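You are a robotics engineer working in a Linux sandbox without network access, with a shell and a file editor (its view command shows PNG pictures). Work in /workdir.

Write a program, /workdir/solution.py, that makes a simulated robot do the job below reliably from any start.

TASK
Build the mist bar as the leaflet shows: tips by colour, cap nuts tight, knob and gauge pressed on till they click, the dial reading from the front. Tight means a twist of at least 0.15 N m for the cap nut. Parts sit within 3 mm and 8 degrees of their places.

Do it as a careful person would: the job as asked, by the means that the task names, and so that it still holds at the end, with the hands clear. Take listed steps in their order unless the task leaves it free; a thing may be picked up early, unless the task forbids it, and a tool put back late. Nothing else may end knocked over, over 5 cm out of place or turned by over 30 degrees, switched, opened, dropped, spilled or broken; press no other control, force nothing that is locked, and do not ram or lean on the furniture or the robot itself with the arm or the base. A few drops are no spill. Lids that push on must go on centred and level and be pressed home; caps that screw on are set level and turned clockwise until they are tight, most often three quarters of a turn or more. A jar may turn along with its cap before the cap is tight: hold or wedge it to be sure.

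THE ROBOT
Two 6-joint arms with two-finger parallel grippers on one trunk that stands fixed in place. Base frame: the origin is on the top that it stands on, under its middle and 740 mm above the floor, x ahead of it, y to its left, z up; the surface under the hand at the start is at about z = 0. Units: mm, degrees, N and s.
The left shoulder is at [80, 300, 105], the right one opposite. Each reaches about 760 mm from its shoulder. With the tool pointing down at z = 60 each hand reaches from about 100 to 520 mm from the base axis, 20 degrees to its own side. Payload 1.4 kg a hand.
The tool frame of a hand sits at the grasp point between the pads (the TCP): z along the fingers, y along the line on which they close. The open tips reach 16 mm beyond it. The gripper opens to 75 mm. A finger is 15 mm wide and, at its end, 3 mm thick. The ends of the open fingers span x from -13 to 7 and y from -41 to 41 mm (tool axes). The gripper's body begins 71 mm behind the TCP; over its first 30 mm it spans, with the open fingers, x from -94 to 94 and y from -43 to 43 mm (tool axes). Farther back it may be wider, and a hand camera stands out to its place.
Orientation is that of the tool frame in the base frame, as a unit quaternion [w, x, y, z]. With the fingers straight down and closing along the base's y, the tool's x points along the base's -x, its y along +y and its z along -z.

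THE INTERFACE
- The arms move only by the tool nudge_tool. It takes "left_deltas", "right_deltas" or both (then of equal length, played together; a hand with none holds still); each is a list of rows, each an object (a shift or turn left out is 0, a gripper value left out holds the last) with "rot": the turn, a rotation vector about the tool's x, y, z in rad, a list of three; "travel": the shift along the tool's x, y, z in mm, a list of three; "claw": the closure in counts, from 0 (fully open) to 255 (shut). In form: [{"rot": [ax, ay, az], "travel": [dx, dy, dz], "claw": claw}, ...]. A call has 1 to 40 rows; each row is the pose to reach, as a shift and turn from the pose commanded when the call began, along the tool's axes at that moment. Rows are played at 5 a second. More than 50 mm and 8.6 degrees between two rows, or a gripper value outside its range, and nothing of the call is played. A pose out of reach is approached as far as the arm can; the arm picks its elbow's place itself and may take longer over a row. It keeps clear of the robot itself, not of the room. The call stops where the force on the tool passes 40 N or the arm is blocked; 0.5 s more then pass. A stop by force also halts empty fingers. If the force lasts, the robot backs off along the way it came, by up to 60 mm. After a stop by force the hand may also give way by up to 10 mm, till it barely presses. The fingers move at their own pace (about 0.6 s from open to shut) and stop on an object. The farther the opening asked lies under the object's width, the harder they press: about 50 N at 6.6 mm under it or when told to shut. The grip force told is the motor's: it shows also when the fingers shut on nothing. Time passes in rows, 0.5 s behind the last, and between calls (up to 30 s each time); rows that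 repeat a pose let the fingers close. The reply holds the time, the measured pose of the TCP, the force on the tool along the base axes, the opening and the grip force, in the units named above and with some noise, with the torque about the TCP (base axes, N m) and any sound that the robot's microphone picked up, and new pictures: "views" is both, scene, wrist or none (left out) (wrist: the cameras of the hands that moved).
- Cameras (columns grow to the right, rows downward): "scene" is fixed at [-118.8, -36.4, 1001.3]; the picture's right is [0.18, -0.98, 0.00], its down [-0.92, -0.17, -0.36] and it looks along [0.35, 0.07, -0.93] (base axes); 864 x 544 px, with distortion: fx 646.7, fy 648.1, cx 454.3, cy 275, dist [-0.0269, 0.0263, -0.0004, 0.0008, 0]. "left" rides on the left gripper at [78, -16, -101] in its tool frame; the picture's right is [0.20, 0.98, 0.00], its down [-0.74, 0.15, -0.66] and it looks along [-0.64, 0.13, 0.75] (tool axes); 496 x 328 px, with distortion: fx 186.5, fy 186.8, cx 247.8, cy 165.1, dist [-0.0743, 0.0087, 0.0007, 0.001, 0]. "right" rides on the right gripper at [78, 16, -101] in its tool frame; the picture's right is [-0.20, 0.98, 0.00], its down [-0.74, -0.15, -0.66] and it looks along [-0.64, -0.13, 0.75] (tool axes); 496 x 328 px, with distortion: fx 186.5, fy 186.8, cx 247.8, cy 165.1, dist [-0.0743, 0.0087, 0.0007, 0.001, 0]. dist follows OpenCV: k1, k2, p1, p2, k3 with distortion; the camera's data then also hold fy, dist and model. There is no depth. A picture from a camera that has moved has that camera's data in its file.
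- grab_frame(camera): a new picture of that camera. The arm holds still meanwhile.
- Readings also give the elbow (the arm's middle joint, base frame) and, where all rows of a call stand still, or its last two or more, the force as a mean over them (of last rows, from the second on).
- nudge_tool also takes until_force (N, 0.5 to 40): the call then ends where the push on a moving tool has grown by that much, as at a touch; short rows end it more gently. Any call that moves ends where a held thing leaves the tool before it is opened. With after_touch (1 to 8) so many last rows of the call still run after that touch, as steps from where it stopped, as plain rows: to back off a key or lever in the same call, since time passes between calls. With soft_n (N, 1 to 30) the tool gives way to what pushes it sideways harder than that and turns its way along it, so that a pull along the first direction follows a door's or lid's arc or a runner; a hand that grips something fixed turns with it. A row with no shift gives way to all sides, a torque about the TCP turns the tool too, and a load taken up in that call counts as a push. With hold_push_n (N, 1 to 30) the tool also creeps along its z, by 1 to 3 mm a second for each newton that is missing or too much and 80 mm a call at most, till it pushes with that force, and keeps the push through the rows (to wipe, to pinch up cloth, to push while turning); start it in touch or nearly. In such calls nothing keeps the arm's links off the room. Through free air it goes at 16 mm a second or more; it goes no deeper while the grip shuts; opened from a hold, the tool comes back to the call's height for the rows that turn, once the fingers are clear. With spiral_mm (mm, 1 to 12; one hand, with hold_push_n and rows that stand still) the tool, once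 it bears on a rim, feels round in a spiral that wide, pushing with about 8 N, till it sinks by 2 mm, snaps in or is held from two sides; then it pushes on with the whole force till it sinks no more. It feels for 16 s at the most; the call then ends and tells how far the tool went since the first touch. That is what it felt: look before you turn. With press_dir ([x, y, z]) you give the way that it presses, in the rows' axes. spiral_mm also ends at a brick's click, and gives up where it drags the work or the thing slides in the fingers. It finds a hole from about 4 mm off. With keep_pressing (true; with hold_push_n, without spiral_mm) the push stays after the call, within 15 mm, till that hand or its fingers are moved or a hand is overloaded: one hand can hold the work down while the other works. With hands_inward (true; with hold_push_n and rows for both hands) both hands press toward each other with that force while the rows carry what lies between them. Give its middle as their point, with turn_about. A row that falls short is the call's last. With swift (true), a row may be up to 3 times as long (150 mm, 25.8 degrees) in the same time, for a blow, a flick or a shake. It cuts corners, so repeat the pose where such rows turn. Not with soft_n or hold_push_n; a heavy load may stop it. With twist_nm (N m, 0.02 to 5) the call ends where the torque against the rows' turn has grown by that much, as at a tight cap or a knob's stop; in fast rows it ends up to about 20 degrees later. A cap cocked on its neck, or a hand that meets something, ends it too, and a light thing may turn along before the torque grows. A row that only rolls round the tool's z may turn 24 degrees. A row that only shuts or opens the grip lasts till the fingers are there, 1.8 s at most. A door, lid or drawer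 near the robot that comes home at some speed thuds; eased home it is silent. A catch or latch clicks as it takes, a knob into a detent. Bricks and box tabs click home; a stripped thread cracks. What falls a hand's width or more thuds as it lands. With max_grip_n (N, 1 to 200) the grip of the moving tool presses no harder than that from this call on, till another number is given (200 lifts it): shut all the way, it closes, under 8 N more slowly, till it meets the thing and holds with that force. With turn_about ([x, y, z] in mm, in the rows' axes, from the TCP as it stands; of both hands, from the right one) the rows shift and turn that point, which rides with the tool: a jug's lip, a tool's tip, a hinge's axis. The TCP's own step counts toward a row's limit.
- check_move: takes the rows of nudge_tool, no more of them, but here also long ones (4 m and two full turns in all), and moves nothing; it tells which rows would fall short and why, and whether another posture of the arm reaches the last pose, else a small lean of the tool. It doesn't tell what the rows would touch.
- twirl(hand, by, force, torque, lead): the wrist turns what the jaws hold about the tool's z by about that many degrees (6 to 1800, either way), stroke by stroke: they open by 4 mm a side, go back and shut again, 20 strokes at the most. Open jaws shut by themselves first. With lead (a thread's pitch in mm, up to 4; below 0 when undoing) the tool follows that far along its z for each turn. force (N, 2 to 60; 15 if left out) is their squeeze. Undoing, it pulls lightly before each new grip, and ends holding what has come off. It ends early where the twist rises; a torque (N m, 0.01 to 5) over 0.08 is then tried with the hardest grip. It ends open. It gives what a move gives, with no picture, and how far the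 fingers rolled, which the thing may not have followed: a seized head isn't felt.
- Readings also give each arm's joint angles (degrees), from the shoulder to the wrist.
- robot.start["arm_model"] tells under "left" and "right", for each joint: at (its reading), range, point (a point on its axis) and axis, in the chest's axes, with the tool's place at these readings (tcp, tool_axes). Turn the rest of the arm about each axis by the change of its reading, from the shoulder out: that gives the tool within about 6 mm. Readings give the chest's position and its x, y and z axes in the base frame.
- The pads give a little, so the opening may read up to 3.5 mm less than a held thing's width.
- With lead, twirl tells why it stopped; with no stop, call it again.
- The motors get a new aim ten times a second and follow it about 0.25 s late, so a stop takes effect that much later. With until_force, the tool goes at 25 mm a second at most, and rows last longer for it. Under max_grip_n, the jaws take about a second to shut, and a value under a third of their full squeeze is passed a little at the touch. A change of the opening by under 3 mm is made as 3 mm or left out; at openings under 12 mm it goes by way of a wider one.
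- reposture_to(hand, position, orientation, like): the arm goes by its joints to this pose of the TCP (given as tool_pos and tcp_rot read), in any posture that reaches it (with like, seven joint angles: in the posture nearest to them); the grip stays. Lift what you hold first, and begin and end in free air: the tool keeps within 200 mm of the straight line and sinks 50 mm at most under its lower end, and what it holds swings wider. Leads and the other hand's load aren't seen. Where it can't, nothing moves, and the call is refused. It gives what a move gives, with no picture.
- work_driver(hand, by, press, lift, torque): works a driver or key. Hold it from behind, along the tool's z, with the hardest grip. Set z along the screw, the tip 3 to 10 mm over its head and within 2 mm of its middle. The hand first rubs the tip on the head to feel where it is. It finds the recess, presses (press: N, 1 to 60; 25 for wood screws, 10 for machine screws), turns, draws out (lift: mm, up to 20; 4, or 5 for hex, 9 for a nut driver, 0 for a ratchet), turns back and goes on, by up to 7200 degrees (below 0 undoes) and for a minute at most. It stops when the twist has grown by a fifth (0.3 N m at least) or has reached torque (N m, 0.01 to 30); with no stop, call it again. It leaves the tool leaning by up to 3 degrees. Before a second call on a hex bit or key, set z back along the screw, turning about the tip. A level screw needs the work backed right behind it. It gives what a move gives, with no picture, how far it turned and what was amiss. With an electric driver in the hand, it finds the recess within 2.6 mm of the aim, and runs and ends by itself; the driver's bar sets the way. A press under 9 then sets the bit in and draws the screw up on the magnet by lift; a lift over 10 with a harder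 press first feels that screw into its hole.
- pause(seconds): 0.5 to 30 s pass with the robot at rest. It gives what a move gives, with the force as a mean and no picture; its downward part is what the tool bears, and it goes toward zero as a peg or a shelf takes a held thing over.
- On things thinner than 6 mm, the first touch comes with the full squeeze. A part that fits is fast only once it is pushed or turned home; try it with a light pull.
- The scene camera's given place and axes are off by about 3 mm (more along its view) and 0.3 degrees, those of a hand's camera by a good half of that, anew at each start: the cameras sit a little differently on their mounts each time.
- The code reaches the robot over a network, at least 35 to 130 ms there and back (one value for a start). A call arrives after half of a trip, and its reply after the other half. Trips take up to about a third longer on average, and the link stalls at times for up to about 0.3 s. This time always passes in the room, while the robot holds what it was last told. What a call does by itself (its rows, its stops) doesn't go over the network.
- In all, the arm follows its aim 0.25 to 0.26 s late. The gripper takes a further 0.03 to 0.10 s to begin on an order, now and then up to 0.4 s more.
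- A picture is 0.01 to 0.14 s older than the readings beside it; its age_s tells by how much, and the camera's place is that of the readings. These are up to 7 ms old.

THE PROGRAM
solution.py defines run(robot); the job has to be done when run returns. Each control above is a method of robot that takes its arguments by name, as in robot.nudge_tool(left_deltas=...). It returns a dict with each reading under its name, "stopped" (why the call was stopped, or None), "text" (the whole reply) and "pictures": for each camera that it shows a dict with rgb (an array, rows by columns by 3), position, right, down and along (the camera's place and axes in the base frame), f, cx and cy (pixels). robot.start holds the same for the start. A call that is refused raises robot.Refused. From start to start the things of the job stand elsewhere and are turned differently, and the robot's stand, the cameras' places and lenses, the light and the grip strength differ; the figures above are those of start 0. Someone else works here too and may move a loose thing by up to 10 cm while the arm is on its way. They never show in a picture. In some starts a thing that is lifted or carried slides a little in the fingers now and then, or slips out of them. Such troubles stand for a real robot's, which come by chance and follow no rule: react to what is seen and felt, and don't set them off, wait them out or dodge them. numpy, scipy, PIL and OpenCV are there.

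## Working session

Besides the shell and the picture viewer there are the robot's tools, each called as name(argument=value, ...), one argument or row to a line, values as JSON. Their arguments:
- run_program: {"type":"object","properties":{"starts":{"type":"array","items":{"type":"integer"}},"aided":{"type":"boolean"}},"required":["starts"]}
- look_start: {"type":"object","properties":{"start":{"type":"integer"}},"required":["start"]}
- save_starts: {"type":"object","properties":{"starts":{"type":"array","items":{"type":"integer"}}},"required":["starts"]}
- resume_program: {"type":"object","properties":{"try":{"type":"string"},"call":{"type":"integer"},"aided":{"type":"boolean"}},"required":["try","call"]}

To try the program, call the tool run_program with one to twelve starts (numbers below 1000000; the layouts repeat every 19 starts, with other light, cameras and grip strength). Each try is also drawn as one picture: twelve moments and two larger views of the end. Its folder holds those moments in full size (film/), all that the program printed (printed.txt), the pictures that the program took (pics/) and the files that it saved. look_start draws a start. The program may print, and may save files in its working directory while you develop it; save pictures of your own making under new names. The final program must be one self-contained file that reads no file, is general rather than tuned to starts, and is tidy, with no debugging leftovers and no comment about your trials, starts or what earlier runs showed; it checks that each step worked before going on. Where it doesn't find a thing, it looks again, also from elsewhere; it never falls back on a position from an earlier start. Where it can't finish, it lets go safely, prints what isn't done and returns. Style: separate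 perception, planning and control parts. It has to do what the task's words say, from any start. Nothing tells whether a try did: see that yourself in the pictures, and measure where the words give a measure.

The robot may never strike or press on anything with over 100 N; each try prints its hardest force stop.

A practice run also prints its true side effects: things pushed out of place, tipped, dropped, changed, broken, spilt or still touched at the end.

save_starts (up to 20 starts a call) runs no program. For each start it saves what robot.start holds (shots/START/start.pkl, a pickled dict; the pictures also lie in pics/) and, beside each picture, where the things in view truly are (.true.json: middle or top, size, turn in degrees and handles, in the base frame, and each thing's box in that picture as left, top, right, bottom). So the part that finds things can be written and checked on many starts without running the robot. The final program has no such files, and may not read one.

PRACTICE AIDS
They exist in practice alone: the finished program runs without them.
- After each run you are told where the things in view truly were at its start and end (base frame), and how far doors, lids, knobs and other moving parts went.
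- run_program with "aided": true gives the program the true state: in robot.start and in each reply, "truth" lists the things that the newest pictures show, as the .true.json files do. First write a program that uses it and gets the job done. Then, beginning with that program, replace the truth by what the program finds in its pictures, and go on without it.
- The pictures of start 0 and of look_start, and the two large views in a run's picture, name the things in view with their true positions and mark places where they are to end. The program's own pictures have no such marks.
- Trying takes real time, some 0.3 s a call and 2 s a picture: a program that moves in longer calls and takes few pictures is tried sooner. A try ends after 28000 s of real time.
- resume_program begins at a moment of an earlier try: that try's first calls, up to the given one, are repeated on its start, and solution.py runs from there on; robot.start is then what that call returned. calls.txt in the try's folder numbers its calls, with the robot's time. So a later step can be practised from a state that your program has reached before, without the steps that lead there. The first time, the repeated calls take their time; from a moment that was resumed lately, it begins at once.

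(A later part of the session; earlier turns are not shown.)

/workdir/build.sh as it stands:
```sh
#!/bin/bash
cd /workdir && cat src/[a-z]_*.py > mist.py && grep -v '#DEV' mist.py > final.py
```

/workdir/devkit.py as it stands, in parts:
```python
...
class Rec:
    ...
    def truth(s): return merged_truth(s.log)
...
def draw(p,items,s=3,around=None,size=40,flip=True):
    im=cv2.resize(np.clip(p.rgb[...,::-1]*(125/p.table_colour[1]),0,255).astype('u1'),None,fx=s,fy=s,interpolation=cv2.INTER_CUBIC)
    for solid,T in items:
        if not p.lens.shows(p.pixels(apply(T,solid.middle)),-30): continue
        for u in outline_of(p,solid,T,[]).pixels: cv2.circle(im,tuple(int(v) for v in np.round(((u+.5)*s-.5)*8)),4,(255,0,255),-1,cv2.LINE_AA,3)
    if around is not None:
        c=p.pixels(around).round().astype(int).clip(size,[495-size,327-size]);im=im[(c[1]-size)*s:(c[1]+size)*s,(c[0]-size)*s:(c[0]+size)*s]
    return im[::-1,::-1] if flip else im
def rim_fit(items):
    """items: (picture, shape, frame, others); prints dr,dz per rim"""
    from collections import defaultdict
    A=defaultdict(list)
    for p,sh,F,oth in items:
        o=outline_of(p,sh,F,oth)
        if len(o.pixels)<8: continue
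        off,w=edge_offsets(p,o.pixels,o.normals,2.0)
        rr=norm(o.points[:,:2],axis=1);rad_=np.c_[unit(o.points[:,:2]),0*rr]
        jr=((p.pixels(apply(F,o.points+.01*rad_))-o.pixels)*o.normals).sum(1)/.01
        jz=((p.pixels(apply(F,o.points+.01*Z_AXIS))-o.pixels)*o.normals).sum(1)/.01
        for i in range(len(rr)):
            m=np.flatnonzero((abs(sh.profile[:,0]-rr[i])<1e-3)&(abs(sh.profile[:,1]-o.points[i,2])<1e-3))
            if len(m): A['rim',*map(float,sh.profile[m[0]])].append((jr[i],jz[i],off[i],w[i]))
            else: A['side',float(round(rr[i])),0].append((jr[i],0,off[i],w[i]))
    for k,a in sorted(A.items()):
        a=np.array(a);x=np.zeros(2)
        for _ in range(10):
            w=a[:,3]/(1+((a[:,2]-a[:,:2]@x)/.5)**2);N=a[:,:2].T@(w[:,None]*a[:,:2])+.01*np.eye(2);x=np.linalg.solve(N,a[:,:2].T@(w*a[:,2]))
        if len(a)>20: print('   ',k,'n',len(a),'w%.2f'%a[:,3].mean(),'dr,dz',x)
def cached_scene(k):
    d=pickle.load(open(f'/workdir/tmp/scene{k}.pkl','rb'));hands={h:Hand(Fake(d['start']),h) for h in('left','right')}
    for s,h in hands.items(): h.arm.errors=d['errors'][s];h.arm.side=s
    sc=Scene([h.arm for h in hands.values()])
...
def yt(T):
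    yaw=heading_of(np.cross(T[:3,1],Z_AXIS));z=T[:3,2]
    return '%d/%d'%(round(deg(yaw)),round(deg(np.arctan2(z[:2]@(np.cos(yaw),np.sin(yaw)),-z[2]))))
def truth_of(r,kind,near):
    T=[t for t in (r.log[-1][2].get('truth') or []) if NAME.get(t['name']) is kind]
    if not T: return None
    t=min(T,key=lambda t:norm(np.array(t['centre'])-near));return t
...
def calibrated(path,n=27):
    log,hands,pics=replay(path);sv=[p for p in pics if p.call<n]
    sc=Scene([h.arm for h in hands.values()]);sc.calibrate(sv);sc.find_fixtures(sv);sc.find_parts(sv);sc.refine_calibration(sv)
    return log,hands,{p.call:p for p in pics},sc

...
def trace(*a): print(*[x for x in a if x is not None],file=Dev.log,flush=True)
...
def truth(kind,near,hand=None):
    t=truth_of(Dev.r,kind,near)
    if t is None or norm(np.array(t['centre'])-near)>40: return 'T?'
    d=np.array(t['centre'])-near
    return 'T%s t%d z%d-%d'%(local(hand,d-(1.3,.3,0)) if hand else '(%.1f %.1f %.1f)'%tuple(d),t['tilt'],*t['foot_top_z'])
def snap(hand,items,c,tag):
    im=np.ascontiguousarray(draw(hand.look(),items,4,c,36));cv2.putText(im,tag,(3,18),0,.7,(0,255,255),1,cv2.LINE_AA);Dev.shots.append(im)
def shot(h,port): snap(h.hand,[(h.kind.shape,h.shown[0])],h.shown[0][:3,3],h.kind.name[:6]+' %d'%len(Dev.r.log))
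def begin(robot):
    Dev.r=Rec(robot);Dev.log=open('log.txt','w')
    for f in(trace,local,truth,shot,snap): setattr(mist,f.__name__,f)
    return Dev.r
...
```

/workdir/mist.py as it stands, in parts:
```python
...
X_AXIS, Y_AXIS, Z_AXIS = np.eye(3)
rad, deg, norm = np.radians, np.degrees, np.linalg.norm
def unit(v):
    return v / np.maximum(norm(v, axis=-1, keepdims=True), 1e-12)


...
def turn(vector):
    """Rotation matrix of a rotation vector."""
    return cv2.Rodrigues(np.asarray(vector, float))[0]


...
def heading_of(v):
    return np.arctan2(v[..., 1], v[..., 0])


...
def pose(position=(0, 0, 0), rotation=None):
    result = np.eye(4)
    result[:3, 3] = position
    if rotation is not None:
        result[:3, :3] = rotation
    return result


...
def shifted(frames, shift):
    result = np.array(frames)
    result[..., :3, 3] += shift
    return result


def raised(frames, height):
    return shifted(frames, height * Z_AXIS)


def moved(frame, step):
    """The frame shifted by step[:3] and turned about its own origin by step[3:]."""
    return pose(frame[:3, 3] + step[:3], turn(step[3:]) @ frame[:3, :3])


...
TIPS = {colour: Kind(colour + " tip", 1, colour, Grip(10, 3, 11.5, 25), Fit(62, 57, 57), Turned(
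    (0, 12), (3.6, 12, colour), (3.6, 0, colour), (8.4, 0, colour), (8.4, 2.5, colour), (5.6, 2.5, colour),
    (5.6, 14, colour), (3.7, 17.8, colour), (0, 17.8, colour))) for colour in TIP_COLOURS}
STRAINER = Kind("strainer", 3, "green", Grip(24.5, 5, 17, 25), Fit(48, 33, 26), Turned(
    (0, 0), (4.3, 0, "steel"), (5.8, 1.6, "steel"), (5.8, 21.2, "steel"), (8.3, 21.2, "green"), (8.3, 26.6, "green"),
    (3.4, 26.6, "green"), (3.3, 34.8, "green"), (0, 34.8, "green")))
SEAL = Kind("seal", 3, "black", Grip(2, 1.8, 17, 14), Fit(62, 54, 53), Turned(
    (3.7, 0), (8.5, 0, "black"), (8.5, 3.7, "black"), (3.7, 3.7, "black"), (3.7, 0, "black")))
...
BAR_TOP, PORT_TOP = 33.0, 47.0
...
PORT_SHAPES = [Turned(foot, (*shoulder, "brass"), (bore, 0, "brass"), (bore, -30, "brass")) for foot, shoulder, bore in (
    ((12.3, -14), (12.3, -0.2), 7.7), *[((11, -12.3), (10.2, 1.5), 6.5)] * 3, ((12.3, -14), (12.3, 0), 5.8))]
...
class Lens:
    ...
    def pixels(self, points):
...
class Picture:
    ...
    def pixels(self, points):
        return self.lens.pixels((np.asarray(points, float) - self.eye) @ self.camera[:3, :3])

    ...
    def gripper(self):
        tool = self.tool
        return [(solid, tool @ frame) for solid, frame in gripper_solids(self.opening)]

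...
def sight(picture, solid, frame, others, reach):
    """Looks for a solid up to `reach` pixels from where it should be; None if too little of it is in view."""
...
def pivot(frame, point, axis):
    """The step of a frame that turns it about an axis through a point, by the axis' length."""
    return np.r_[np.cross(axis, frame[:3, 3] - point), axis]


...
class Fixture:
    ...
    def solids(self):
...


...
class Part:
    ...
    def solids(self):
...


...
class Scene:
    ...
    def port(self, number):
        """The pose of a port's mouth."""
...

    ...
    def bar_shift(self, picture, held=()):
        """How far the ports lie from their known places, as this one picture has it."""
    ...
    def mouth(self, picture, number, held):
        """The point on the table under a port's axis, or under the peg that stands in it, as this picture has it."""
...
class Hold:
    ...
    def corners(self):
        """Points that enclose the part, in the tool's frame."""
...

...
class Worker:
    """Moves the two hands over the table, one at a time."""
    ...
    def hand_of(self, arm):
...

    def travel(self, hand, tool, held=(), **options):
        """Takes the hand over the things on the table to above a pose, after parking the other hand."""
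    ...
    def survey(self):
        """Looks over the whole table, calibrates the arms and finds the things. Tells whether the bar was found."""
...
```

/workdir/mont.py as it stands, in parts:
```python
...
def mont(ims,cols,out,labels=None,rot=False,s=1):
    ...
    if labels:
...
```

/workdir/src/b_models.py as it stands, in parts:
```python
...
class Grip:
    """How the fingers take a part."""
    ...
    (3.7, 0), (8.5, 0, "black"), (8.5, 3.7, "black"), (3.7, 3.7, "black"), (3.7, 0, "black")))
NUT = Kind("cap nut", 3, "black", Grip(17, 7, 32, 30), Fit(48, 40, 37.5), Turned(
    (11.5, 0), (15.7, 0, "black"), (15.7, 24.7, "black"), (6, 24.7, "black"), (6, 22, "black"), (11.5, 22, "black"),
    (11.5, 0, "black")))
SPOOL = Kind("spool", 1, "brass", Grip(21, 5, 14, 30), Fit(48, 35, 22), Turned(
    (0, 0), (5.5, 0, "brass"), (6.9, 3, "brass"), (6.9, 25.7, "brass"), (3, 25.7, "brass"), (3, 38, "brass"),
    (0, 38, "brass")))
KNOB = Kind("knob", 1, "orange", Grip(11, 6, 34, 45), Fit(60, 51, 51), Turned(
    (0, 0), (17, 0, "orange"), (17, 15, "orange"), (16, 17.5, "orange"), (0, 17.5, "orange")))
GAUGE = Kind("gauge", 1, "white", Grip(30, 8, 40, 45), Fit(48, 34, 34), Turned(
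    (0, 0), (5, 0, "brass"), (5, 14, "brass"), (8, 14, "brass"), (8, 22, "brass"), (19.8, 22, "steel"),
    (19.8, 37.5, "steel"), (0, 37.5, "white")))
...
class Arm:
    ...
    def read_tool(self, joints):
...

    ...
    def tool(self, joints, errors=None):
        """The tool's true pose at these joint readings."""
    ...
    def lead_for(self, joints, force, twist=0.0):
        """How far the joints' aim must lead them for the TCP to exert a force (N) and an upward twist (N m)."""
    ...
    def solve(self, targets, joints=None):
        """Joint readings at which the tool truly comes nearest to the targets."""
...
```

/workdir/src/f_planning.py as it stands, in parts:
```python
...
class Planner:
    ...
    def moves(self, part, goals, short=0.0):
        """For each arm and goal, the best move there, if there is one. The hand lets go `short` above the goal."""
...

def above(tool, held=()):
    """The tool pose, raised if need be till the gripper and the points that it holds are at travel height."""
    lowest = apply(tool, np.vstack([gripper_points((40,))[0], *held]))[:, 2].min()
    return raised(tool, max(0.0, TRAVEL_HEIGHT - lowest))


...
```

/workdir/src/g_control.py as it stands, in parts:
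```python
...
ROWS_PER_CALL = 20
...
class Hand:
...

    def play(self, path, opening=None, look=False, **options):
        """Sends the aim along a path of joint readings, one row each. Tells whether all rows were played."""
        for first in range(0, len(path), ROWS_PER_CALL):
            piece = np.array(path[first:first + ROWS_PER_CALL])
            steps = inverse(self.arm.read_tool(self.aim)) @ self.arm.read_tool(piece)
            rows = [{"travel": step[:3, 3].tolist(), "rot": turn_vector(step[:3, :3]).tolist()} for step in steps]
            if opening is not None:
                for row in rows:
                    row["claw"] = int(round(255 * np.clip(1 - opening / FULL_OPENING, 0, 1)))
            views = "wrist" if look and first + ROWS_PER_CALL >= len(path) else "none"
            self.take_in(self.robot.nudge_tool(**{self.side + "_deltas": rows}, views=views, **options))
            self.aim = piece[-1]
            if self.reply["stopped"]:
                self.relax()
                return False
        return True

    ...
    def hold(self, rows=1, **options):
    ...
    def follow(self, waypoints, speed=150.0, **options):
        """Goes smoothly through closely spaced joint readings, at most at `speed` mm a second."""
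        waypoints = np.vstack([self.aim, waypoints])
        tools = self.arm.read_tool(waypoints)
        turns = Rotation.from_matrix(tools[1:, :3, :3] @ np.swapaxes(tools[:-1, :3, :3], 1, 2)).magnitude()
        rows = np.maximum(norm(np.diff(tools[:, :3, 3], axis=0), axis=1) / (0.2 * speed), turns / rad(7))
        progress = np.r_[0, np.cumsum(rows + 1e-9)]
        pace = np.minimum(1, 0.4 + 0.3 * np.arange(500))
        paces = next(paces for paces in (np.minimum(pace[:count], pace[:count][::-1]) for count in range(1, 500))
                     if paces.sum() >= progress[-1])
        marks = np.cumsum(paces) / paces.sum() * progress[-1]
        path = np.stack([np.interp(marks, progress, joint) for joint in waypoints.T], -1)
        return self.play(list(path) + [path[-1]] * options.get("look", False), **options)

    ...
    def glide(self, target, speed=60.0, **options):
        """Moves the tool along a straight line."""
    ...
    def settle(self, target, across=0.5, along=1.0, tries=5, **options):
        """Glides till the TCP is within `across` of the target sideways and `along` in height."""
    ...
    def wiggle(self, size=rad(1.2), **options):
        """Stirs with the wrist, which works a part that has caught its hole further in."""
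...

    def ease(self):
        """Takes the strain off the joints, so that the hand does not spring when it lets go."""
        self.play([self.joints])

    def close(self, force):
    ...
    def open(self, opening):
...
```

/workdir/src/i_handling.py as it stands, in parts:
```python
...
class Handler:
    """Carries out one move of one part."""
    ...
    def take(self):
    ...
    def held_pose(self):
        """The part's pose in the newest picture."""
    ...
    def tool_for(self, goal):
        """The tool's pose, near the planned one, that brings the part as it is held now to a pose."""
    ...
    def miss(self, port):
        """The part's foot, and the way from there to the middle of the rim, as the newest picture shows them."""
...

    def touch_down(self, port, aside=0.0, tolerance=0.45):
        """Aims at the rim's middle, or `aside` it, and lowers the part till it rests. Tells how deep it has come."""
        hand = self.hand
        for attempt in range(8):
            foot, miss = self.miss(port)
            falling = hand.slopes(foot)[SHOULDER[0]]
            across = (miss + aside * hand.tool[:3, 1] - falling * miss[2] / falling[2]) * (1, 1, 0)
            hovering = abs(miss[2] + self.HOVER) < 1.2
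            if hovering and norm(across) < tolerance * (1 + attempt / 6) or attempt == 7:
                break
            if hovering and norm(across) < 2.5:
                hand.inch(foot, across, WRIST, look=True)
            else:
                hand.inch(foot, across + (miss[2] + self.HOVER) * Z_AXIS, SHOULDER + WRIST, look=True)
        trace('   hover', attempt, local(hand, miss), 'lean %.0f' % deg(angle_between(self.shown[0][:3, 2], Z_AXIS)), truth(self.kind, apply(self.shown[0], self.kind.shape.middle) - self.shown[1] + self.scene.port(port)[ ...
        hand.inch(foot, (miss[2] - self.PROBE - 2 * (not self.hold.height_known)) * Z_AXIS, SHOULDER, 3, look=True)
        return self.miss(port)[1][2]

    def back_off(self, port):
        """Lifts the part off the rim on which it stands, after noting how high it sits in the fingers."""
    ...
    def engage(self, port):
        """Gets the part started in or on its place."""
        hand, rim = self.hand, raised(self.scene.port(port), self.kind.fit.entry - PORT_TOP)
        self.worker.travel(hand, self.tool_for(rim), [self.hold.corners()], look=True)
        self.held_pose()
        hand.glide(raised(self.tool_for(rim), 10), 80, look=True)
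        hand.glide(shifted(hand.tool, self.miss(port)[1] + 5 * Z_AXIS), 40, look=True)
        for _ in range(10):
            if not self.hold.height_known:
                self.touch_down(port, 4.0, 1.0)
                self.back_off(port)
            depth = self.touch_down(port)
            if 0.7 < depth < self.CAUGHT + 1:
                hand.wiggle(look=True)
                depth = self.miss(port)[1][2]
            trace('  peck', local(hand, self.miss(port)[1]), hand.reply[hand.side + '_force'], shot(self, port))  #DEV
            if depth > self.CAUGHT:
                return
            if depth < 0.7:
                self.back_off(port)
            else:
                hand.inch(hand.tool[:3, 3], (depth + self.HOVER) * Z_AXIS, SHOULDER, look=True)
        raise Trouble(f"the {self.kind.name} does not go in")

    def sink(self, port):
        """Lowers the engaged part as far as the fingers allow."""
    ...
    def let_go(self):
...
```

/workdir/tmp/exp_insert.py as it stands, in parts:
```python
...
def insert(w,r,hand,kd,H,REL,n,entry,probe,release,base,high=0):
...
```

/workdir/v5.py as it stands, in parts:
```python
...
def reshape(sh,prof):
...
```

```bash
cd /workdir; cat > w1.py <<'E'
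from devkit import *
log,hands,pics,sc=calibrated('runs/018_start2/log.pkl')
for name,a,b in(('red spray tip',180,200),('yellow spray tip',252,275),('blue spray tip',278,298)):
    for i in range(a,b):
        n,k,o=log[i];T=[t for t in o.get('truth') or [] if t['name']==name]
        h=k['hand']
        print(name[:4],i,round(o['time_s'],1),o[h+'_tool_pos'],o[h+'_width'],o[h+'_grip_force'],o[h+'_force'],T and (T[0]['centre'],T[0]['tilt']))
ims=[]
for c in(198,201,205,229):
    if c not in pics: continue
    p=pics[c];t=[t for t in log[c][2]['truth'] if t['name']=='red spray tip'][0]
    F=pose(np.array(t['centre'])-(1.3,.3,9))
    items=[(TIPS['red'].shape,F),(PORT_SHAPES[1],sc.port(1)),(PORT_SHAPES[0],sc.port(0)),(PORT_SHAPES[2],sc.port(2))]
    print(c,sc.bar_shift(p),sc.port(1)[:3,3],t['centre'],p.eye)
    ims.append(draw(p,items,5,sc.port(1)[:3,3],70))
mont(ims,2,'tmp/m.png')
E
OMP_NUM_THREADS=1 python3 w1.py
```

```text
red  180 329.8 [323.8, -26.9, 111.3] 25.1 0.1 [-0.8, 1.2, -1.4] ([201.0, -269.0, 13.0], 0)
red  181 333.0 [232.8, 365.1, 139.0] 25.1 0.0 [2.5, -2.1, -1.2] ([201.0, -269.0, 13.0], 0)
red  182 335.6 [199.7, -264.3, 106.1] 26.0 0.1 [1.7, -0.2, 1.1] ([201.0, -269.0, 13.0], 0)
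red  183 337.4 [197.9, -262.8, 50.3] 26.0 0.2 [0.1, -1.7, 1.2] ([201.0, -269.0, 13.0], 0)
red  184 339.3 [196.9, -263.1, 23.6] 26.0 0.1 [-1.4, -0.6, 0.8] ([201.0, -269.0, 13.0], 0)
red  185 340.7 [196.4, -263.2, 22.3] 26.0 0.0 [-2.5, -1.2, 6.1] ([201.0, -269.0, 13.0], 0)
red  186 342.1 [198.2, -262.5, 29.6] 26.0 0.1 [3.1, -0.2, 0.4] ([201.0, -269.0, 13.0], 0)
red  187 343.9 [197.6, -262.8, 30.5] 9.9 25.3 [-0.5, -0.6, 0.9] ([201.0, -269.0, 14.0], 1)
red  188 345.8 [197.3, -263.8, 59.8] 9.9 25.1 [0.4, 0.8, -1.6] ([200.0, -270.0, 43.0], 1)
red  189 347.4 [197.9, -264.0, 113.0] 9.9 24.8 [-0.9, -0.2, -0.5] ([201.0, -269.0, 96.0], 1)
red  190 352.1 [327.6, 100.5, 116.6] 9.9 24.4 [-6.0, -8.5, -3.8] ([332.0, 103.0, 97.0], 2)
red  191 352.9 [326.9, 101.5, 116.9] 9.9 24.6 [-0.3, -2.9, -0.6] ([332.0, 104.0, 97.0], 2)
red  192 354.4 [323.8, 101.0, 98.2] 9.9 24.6 [2.0, 2.5, -0.3] ([328.0, 103.0, 78.0], 2)
red  193 355.4 [323.9, 101.2, 94.9] 9.9 24.6 [0.9, 2.5, 0.4] ([328.0, 103.0, 75.0], 2)
red  194 356.3 [321.9, 102.7, 94.4] 9.9 24.7 [-0.5, 1.1, 0.9] ([326.0, 105.0, 75.0], 1)
red  195 357.2 [321.6, 103.1, 93.0] 9.9 24.6 [-0.4, -0.5, 0.9] ([325.0, 106.0, 74.0], 0)
red  196 358.5 [321.4, 103.6, 90.2] 9.9 25.4 [-1.7, -2.3, 0.7] ([325.0, 106.0, 71.0], 1)
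red  197 359.6 [321.7, 104.5, 91.8] 9.9 24.6 [5.5, 8.3, 1.9] ([325.0, 106.0, 71.0], 1)
red  198 360.4 [324.1, 100.9, 92.1] 9.9 24.5 [5.3, 9.1, 2.2] ([328.0, 103.0, 71.0], 2)
red  199 361.3 [324.6, 101.1, 93.2] 9.9 25.0 [-0.2, 0.3, -0.7] ([328.0, 103.0, 73.0], 2)
yell 252 421.3 [231.3, -361.3, 140.9] 19.1 0.0 [0.8, -0.5, 0.4] []
yell 253 426.2 [216.5, -142.7, 113.3] 25.1 0.0 [-4.6, 11.7, -4.8] []
yell 254 427.6 [145.0, -181.1, 109.8] 25.1 0.0 [2.6, -8.5, 2.2] ([155.0, -169.0, 13.0], 0)
yell 255 429.5 [143.3, -185.6, 55.3] 25.1 0.1 [1.1, -1.9, 0.2] ([155.0, -169.0, 13.0], 0)
yell 256 431.5 [143.0, -185.7, 29.8] 25.1 0.1 [-1.4, 5.9, 0.4] ([155.0, -169.0, 13.0], 0)
yell 257 432.9 [143.3, -185.8, 29.2] 25.1 0.1 [-0.1, 3.8, 2.5] ([155.0, -169.0, 13.0], 0)
yell 258 434.3 [144.0, -184.0, 33.1] 25.1 0.0 [0.1, 3.2, -0.7] ([155.0, -169.0, 13.0], 0)
yell 259 435.2 [146.7, -180.8, 34.1] 25.1 0.0 [-2.1, 9.1, -3.0] ([155.0, -169.0, 13.0], 0)
yell 260 436.1 [146.7, -181.7, 35.9] 25.1 0.1 [-1.6, 4.1, -2.0] ([155.0, -169.0, 13.0], 0)
yell 261 437.9 [146.6, -182.7, 39.7] 9.9 28.1 [-0.1, 1.2, 0.0] ([155.0, -170.0, 14.0], 0)
yell 262 439.7 [146.5, -182.2, 68.9] 9.9 28.2 [0.3, 2.8, -1.4] ([155.0, -170.0, 44.0], 0)
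yell 263 441.8 [145.1, -181.5, 126.3] 9.9 28.5 [2.7, -10.2, 3.2] ([155.0, -171.0, 100.0], 3)
yell 264 445.2 [331.6, 24.6, 114.7] 9.9 28.1 [0.5, -0.8, -1.2] ([335.0, 33.0, 97.0], 12)
yell 265 446.7 [330.9, 23.8, 100.9] 9.9 28.4 [-0.7, 0.8, 0.9] ([335.0, 33.0, 83.0], 14)
yell 266 448.2 [322.0, 31.5, 97.1] 9.9 29.1 [1.8, -1.9, 0.6] ([326.0, 42.0, 79.0], 15)
yell 267 449.1 [326.1, 31.4, 96.5] 9.9 28.5 [-5.0, 4.5, -1.3] ([330.0, 41.0, 79.0], 14)
yell 268 449.9 [326.2, 33.9, 94.8] 9.9 28.3 [3.2, -2.5, 1.9] ([330.0, 43.0, 77.0], 14)
yell 269 451.2 [326.4, 33.5, 88.8] 9.9 28.2 [2.0, -2.8, 2.9] ([330.0, 43.0, 72.0], 15)
yell 270 452.3 [325.9, 34.0, 89.6] 9.9 27.9 [-0.3, 0.4, 0.0] ([330.0, 43.0, 72.0], 15)
yell 271 453.2 [324.9, 32.1, 92.1] 9.9 27.8 [-4.9, 4.1, -3.6] ([328.0, 41.0, 75.0], 15)
yell 272 454.1 [324.3, 30.4, 92.0] 9.9 27.5 [3.7, -5.8, 1.4] ([327.0, 40.0, 75.0], 15)
yell 273 455.4 [325.2, 29.9, 87.5] 9.9 28.8 [4.9, -4.5, 2.3] ([328.0, 39.0, 70.0], 15)
yell 274 458.7 [323.9, 29.0, 85.1] 9.9 28.0 [-5.8, 6.6, -1.9] ([328.0, 39.0, 68.0], 15)
blue 278 465.9 [232.5, 366.9, 138.7] 20.0 0.1 [2.2, -1.5, 0.9] ([178.0, -219.0, 13.0], 0)
blue 279 470.5 [175.8, -216.5, 103.6] 26.0 0.0 [0.9, -0.7, -0.2] ([178.0, -219.0, 13.0], 0)
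blue 280 471.3 [176.0, -216.5, 103.6] 26.0 0.1 [0.3, 0.1, 0.3] ([178.0, -219.0, 13.0], 0)
blue 281 473.1 [176.7, -217.7, 48.2] 26.0 0.1 [0.8, 0.9, 1.1] ([178.0, -219.0, 13.0], 0)
blue 282 475.0 [177.2, -218.1, 22.3] 26.0 0.1 [0.2, -1.4, 0.6] ([178.0, -219.0, 13.0], 0)
blue 283 476.4 [176.9, -218.6, 21.2] 25.8 0.0 [-1.2, -0.8, 6.9] ([178.0, -219.0, 13.0], 0)
blue 284 477.7 [175.4, -220.2, 26.1] 26.0 0.1 [-0.3, -0.7, 0.3] ([178.0, -219.0, 13.0], 0)
blue 285 478.6 [176.1, -217.5, 27.7] 26.0 0.1 [-0.8, -3.4, -1.1] ([178.0, -219.0, 13.0], 0)
blue 286 480.4 [176.7, -216.2, 28.0] 9.9 22.6 [0.4, 0.2, -0.3] ([178.0, -219.0, 14.0], 0)
blue 287 482.3 [177.5, -216.8, 57.6] 9.9 22.7 [-0.6, 0.7, -2.3] ([178.0, -218.0, 43.0], 1)
blue 288 483.9 [176.9, -216.1, 109.9] 9.9 23.1 [1.9, -1.9, -2.5] ([178.0, -217.0, 95.0], 1)
blue 289 488.5 [328.3, -18.0, 113.7] 9.9 22.2 [1.3, 1.3, 1.4] ([328.0, -19.0, 99.0], 1)
blue 290 490.5 [333.6, -20.4, 99.7] 9.9 22.5 [-1.1, -0.1, 0.5] ([331.0, -19.0, 86.0], 18)
blue 291 491.8 [329.7, -23.5, 91.9] 9.9 22.3 [1.7, 1.5, 0.9] ([327.0, -22.0, 77.0], 18)
blue 292 492.7 [330.4, -18.8, 93.6] 9.9 22.5 [-5.9, -3.7, -1.6] ([329.0, -18.0, 79.0], 19)
blue 293 494.1 [329.1, -18.6, 86.2] 9.9 22.5 [-4.8, -4.6, 0.2] ([328.0, -18.0, 72.0], 19)
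blue 294 495.1 [328.8, -18.6, 87.3] 9.9 22.2 [-0.6, -0.7, -0.2] ([328.0, -18.0, 73.0], 19)
blue 295 496.0 [329.9, -21.6, 87.9] 9.9 23.3 [6.5, 4.0, 0.8] ([329.0, -22.0, 73.0], 18)
blue 296 496.9 [329.2, -21.6, 89.3] 9.9 22.8 [1.3, 0.3, -1.3] ([328.0, -21.0, 75.0], 18)
blue 297 498.2 [330.0, -21.8, 84.9] 9.9 22.8 [-0.7, -1.1, -0.1] ([328.0, -21.0, 70.0], 18)
198 [-0.39  0.42  0.65] [325.51  99.82  47.  ] [328.0, 103.0, 71.0] [256.36  13.54 156.07]
201 [-0.69  0.73  0.  ] [325.51  99.82  47.  ] [329.0, 104.0, 72.0] [257.17  15.02 156.46]
205 [0.24 0.11 0.24] [325.51  99.82  47.  ] [328.0, 102.0, 72.0] [257.23  13.69 157.87]
229 [ 0.97 -0.15  0.16] [325.51  99.82  47.  ] [329.0, 104.0, 71.0] [259.11  16.53 158.3 ]
```

View /workdir/tmp/m.png

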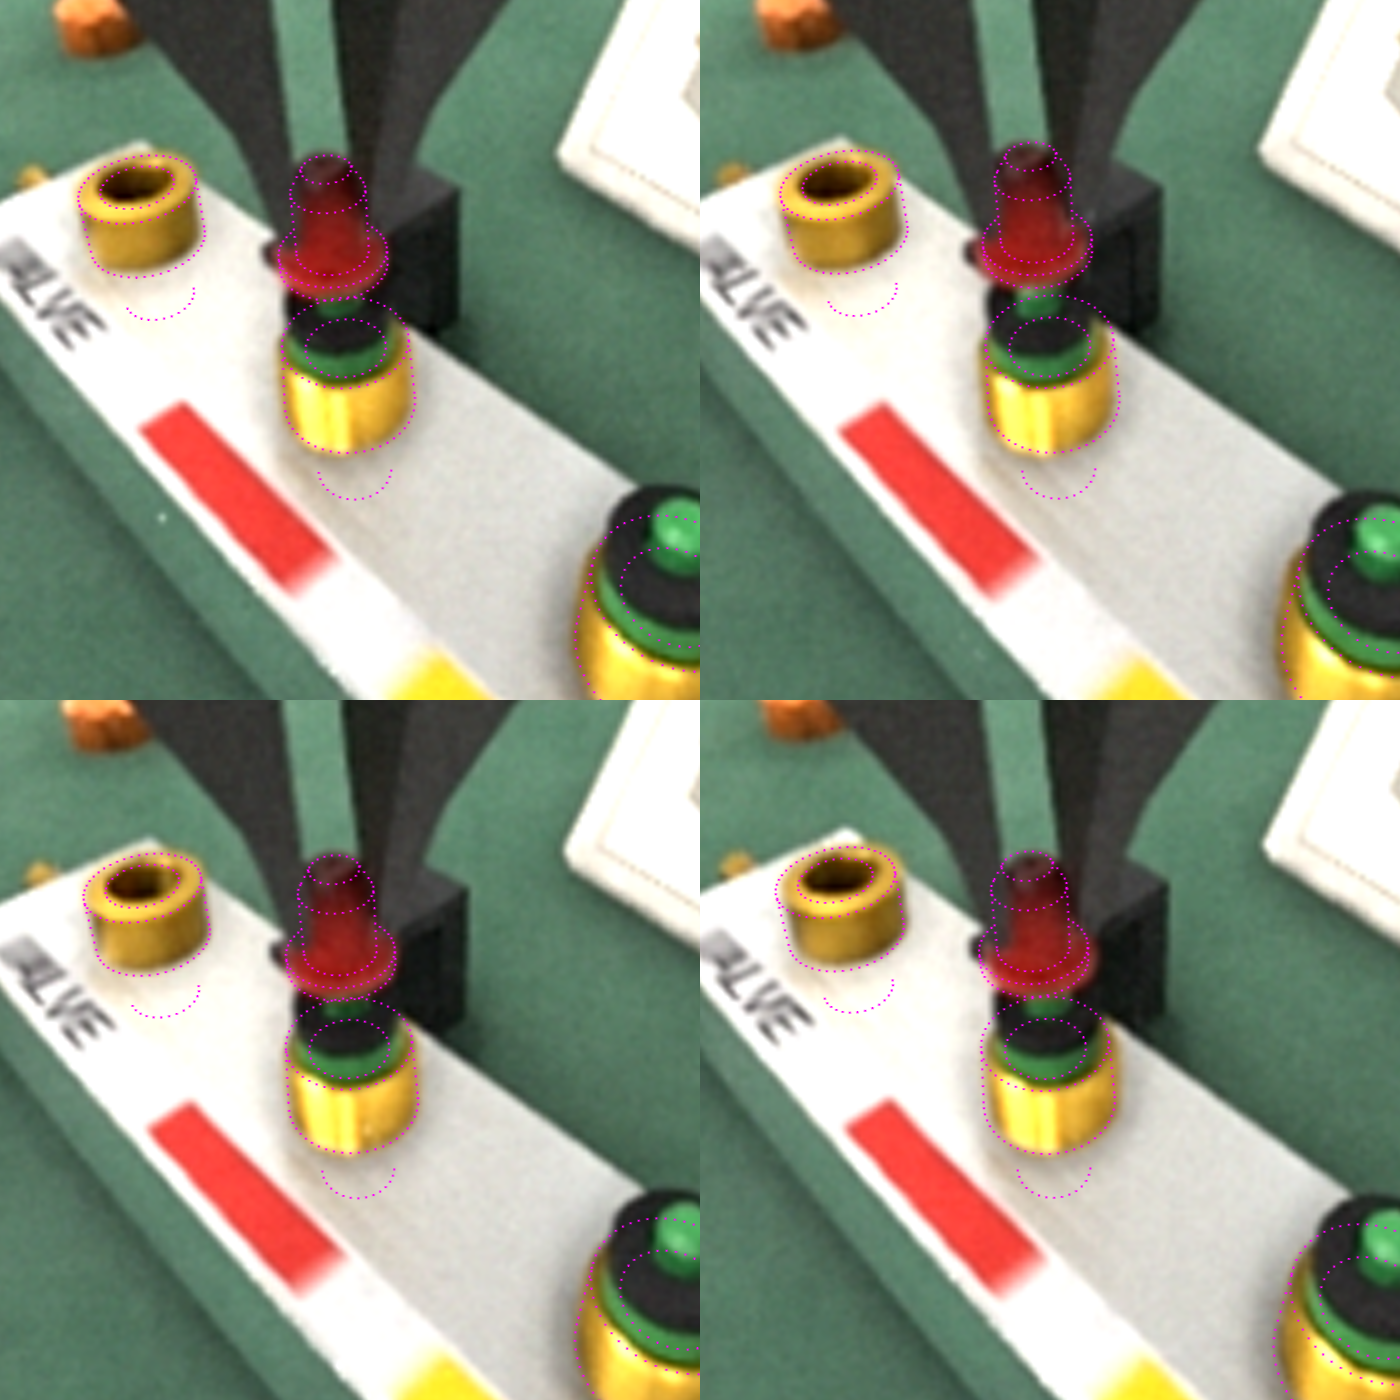

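```bash
cd /workdir; cat > w2.py <<'E'
from devkit import *
log,hands,pics,sc=calibrated('runs/018_start2/log.pkl')
sc.loose=[]
for n in(1,2,3): sc.stacks[n]=[Part(k,raised(sc.port(n),k.fit.seat-PORT_TOP)) for k in(STRAINER,SEAL)]
ims=[]
for c in(198,201,205,229):
    p=pics[c];t=[t for t in log[c][2]['truth'] if t['name']=='red spray tip'][0]
    F=pose(np.array(t['centre'])-(1.3,.3,9));sh=TIPS['red'].shape
    held=[(sh,F)]
    s=sight(p,sh,F,sc.solids()+p.gripper(),5)
    print(c,'tip px',s.pixel-p.pixels(s.point),s.edge_score,s.colour_score,'bar',sc.bar_shift(p,held),'mouth',sc.mouth(p,1,held)-sc.port(1)[:3,3]*(1,1,0))
    ims.append(draw(p,[x for q in sc.stacks[1] for x in q.solids()],6,sc.port(1)[:3,3]+(0,0,10),30))
    ims.append(draw(p,[],6,sc.port(1)[:3,3]+(0,0,10),30))
mont(ims,4,'tmp/m.png')
E
OMP_NUM_THREADS=1 python3 w2.py
```

```text
198 tip px [-0.08 -1.29] 0.43063884973526 0.8832151444527556 bar [-0.45  0.35  0.69] mouth [-0.45  0.35  0.69]
201 tip px [ 0.62 -2.21] 0.41907432675361633 0.8725118772678465 bar [-0.69  0.74  0.01] mouth [-0.97  0.47  0.01]
205 tip px [-0.68 -1.35] 0.4057401418685913 0.8938679245283019 bar [0.21 0.09 0.24] mouth [0.21 0.09 0.24]
229 tip px [-2.06 -2.66] 0.38611647486686707 0.9029850746268657 bar [ 0.97 -0.16  0.17] mouth [ 0.97 -0.16  0.17]
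```

View /workdir/tmp/m.png

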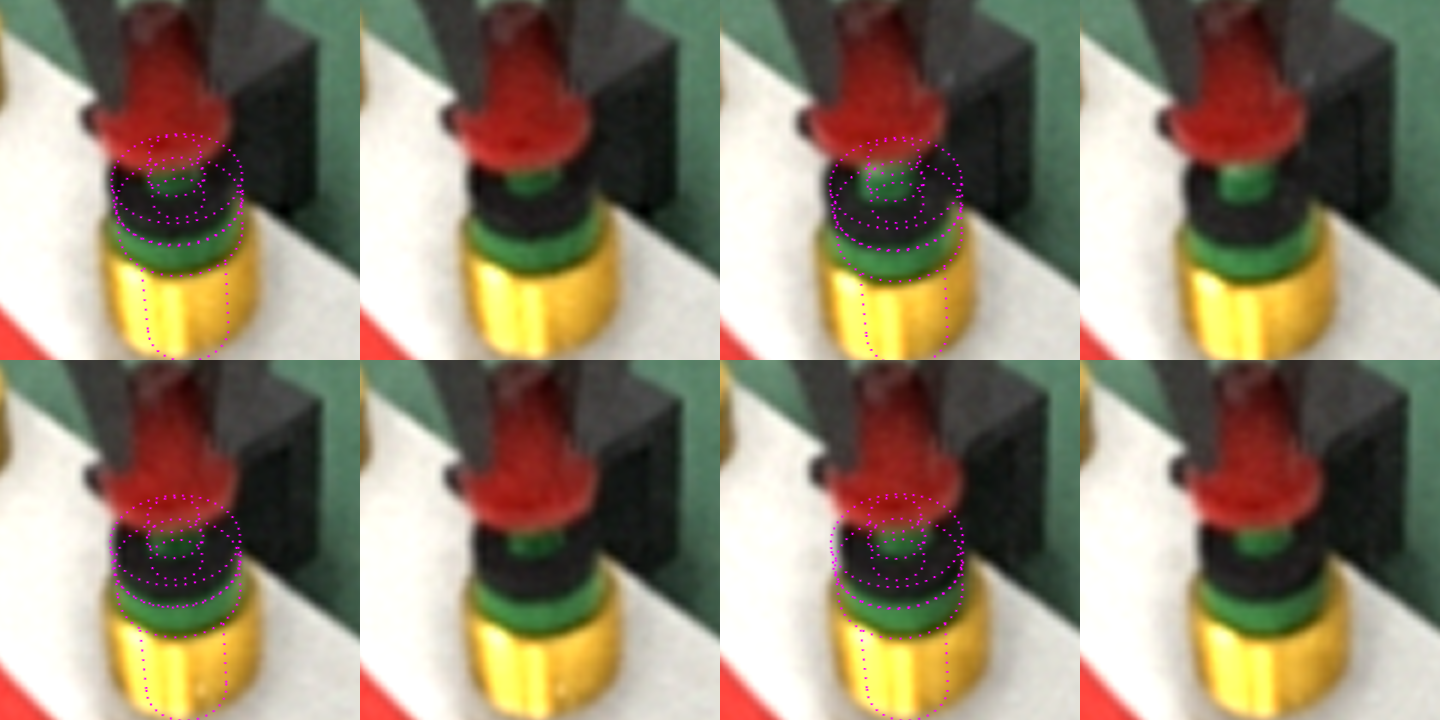

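```bash
cd /workdir; python3 - <<'E'
import re
p='src/g_control.py';s=open(p).read()
s=s.replace('''    def play(self, path, opening=None, look=False, **options):
        """Sends the aim along a path of joint readings, one row each. Tells whether all rows were played."""
        for first''','''    def strides(self, waypoints, speed):
        """How many rows each step between some joint readings takes at `speed` mm a second."""
        tools = self.arm.read_tool(waypoints)
        turns = Rotation.from_matrix(tools[1:, :3, :3] @ np.swapaxes(tools[:-1, :3, :3], 1, 2)).magnitude()
        return np.maximum(norm(np.diff(tools[:, :3, 3], axis=0), axis=1) / (0.2 * speed), turns / rad(7)) + 1e-9

    def play(self, path, opening=None, look=False, **options):
        """Sends the aim along a path of joint readings, a row or more each. Tells whether all rows were played."""
        path = np.vstack([self.aim, path])
        path = np.vstack([np.linspace(start, end, int(np.ceil(rows / 1.1)) + 1)[1:]
                          for start, end, rows in zip(path, path[1:], self.strides(path, 200))])
        for first''')
s=s.replace('''            piece = np.array(path[first:first + ROWS_PER_CALL])''','''            piece = path[first:first + ROWS_PER_CALL]''')
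s=s.replace('''        tools = self.arm.read_tool(waypoints)
        turns = Rotation.from_matrix(tools[1:, :3, :3] @ np.swapaxes(tools[:-1, :3, :3], 1, 2)).magnitude()
        rows = np.maximum(norm(np.diff(tools[:, :3, 3], axis=0), axis=1) / (0.2 * speed), turns / rad(7))
        progress = np.r_[0, np.cumsum(rows + 1e-9)]
''','''        progress = np.r_[0, np.cumsum(self.strides(waypoints, speed))]
''')
s=s.replace('''    def ease(self):''','''    def press(self, force, **options):
        """Pushes straight down with this force (N)."""
        return self.play([self.joints + self.arm.lead_for(self.joints, -force * Z_AXIS)] * 3, **options)

    def ease(self):''')
open(p,'w').write(s)

p='src/f_planning.py';s=open(p).read()
s=s.replace('''def above(tool, held=()):''','''class HoleSearch:
    """Where to aim a part next, given that the camera may be a little off and where the part did not go in.

    Places are offsets from the hole as seen, along and across the camera's line of sight.
    """

    DOUBT, CAPTURE = np.array([1.5, 0.7]), 0.7

    def __init__(self):
        self.places = np.stack(np.meshgrid(*[np.arange(-5, 5.1, 0.25)] * 2), -1)
        self.odds = (1 + ((self.places / self.DOUBT) ** 2).sum(-1) / 4) ** -3

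    def next_place(self):
        return self.places.reshape(-1, 2)[ndimage.gaussian_filter(self.odds, 2).argmax()]

    def rule_out(self, place):
        self.odds *= 1 - 0.8 * np.exp(-(norm(self.places - place, axis=-1) / self.CAPTURE) ** 2 / 2)


def above(tool, held=()):''')
open(p,'w').write(s)

p='src/i_handling.py';s=open(p).read()
s=s.replace('''    def touch_down(self, port, aside=0.0, tolerance=0.45):''','''    def level_axes(self):
        """Level directions along and across the camera's line of sight."""
        across = unit(self.hand.tool[:3, 1] * (1, 1, 0))
        return np.array([np.cross(across, Z_AXIS), across])

    def touch_down(self, port, aside, tolerance=0.45):''')
s=s.replace("aside * hand.tool[:3, 1]","aside @ self.level_axes()")
s=s.replace('''        for _ in range(10):
            if not self.hold.height_known:
                self.touch_down(port, 4.0, 1.0)
                self.back_off(port)
            depth = self.touch_down(port)
''','''        search = HoleSearch()
        for _ in range(20):
            if not self.hold.height_known:
                self.touch_down(port, np.array([0, 4.0]), 1.0)
                self.back_off(port)
            depth = self.touch_down(port, search.next_place())
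''')
s=s.replace('''            if depth < 0.7:
                self.back_off(port)''','''            search.rule_out(self.level_axes() @ -self.miss(port)[1])
            if depth < 0.7:
                self.back_off(port)''')
open(p,'w').write(s)
p='src/b_models.py';s=open(p).read()
s=s.replace('Grip(17, 7, 32, 30)','Grip(18, 5, 32, 30)')
open(p,'w').write(s)
E
./build.sh
cat > solution.py <<'E'
import sys
sys.path.insert(0,'/workdir')
from devkit import *
def note(hand): return ' | '.join(l for l in hand.reply['text'].split('\n') if not l.startswith(('left','right','time_s','chest')) and 'pics/' not in l)[:230]
def run(robot):
    r=begin(robot)
    try:
        w=Worker(r);w.survey();sc=w.scene;trace('surveyed',len(r.log),len(sc.loose))
        for kd,n in [(STRAINER,1),(SEAL,1),(TIPS[sc.patch_colours[0]],1),(NUT,1),(SPOOL,0),(KNOB,0)]:
            goal=raised(sc.port(n),kd.fit.seat-PORT_TOP)
            ms=[m for p in sc.loose if p.kind is kd for m in w.planner.moves(p,[goal],kd.fit.release-kd.fit.seat)]
            if not ms: trace('no move',kd.name);continue
            m=min(ms,key=lambda m:m.cost)
            if kd is NUT:
                m=min([m for m in ms if m.arm is w.hands[0].arm],key=lambda m:m.cost)
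                yaw=heading_of(np.cross(m.release[:3,1],Z_AXIS));m.release[:3,:3]=turn((rad(0)-yaw)*Z_AXIS)@m.release[:3,:3]
            trace(kd.name,n,w.hand_of(m.arm).side,yt(m.grasp),yt(m.release),'call',len(r.log))
            h=Handler(w,m);hand=h.hand
            def state(tag):
                t=truth_of(r,kd,goal[:3,3]);trace('  ',tag,'tool',yt(hand.tool),hand.tool[:3,3],'F',hand.reply[hand.side+'_force'],'Tq',hand.reply[hand.side+'_ft_torque'],'lag',deg(hand.aim-hand.joints),'w',hand.opening,t and(t['centre'],t['yaw'],t['tilt']),note(hand))
            try:
                h.take()
                if kd is NUT:
                    rim=raised(sc.port(n),1);w.travel(hand,raised(h.tool_for(rim),30),[h.hold.corners()],look=True);hand.glide(raised(h.tool_for(rim),32),60,look=True)
                    for z in(30,20,10,8):
                        hand.glide(shifted(hand.tool,h.miss(n)[1]+z*Z_AXIS),30,look=True);state('down%d'%z)
                    for z in(4,0,-4,-8,-12):
                        hand.glide(raised(hand.tool,h.miss(n)[1][2]+z),20,look=True);state('down%d'%z);shot(h,n)
                    hand.wiggle(look=True);state('wiggled');trace('call',len(r.log))
                    base=hand.tool.copy();c=sc.port(n)[:3,3];base[:2,3]+=(c-h.held_pose()[:3,3])[:2]
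                    def at(a,z): 
                        F=moved(base,pivot(base,c,rad(a)*Z_AXIS)*[0,0,0,1,1,1]);F[:3,3]=c+turn(rad(a)*Z_AXIS)@(base[:3,3]-c);F[2,3]=z;return hand.arm.solve(F,hand.joints)
                    for stroke in range(7):
                        for a in range(-15,-91,-15):
                            q=at(a,hand.tool[2,3]);hand.play([q+hand.arm.lead_for(q,-4*Z_AXIS)]*2,look=True);state('turn%d'%a)
                            if hand.reply[hand.side+'_ft_torque'][2]>.6: break
                        z=hand.tool[2,3];hand.ease();hand.open(42);hand.follow([at(a,z) for a in range(a,1,15)],look=True);hand.settle(hand.arm.tool(at(0,z)),1,1);hand.close(15);state('regrip');snap(hand,[],hand.tool[:3,3],'nut')
                else:
                    h.engage(n)
                    if kd in(KNOB,GAUGE):
                        for F in(3,6,10,15,20,25):
                            hand.press(F,look=True);state('press%d'%F)
                    else: h.sink(n)
                h.let_go();part=Part(kd,goal);sc.stacks[n].append(part);trace('  left',truth(kd,part.middle,hand));snap(hand,part.solids(),part.middle,'left')
            except Trouble as e: trace('TROUBLE',e);hand.open(40)
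    finally: end()
E
```

```text
(no output)
```

run_program(
  starts=[2],
  aided=true,
)

```text
start 2: the program ran to its end; ended at 492 s after 304 calls; force stops 0; side effects: none; picture: runs/019_start2/film.png
truly, at the start (base frame, mm): green strainer middle [224.0, 445.0, 18.0], turned 172.0 degrees; black seal middle [171.0, 293.0, 14.0], turned -86.0 degrees; red spray tip middle [201.0, -269.0, 13.0], turned -65.0 degrees; green strainer middle [281.0, 72.0, 18.0], turned 92.0 degrees; black seal middle [175.0, 238.0, 14.0], turned -86.0 degrees; green strainer middle [399.0, 184.0, 18.0], turned -116.0 degrees; black seal middle [179.0, 183.0, 14.0], turned -86.0 degrees; brass valve spool middle [262.0, 33.0, 19.0], turned -176.0 degrees; cap nut middle [222.0, 103.0, 13.0], turned 81.0 degrees; cap nut middle [193.0, 44.0, 13.0], turned -98.0 degrees; cap nut middle [183.0, -43.0, 13.0], turned -111.0 degrees; orange valve knob middle [402.0, 328.0, 9.0], turned 136.0 degrees; pressure gauge middle [249.0, -231.0, 23.0], turned -65.0 degrees; leaflet middle [511.0, -76.0, 133.0], turned -99.0 degrees; tip board middle [207.0, -206.0, 7.0], turned -65.0 degrees; strainer board middle [201.0, 240.0, 9.0], turned -86.0 degrees
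truly, at the end (base frame, mm): black seal middle [171.0, 293.0, 14.0], turned -86.0 degrees; red spray tip middle [327.0, 101.0, 66.0], turned 53.0 degrees; green strainer middle [281.0, 72.0, 18.0], turned 92.0 degrees; black seal middle [175.0, 238.0, 14.0], turned -86.0 degrees; yellow spray tip middle [155.0, -169.0, 13.0], turned -65.0 degrees; cap nut middle [222.0, 103.0, 13.0], turned 81.0 degrees; cap nut middle [327.0, 100.0, 53.0], turned 57.0 degrees; cap nut middle [183.0, -43.0, 13.0], turned -111.0 degrees; orange valve knob middle [327.0, 165.0, 57.0], turned 91.0 degrees; pressure gauge middle [249.0, -231.0, 23.0], turned -65.0 degrees; strainer board middle [201.0, 240.0, 9.0], turned -86.0 degrees; tip board middle [207.0, -206.0, 7.0], turned -65.0 degrees; leaflet middle [511.0, -76.0, 133.0], turned -99.0 degrees
```

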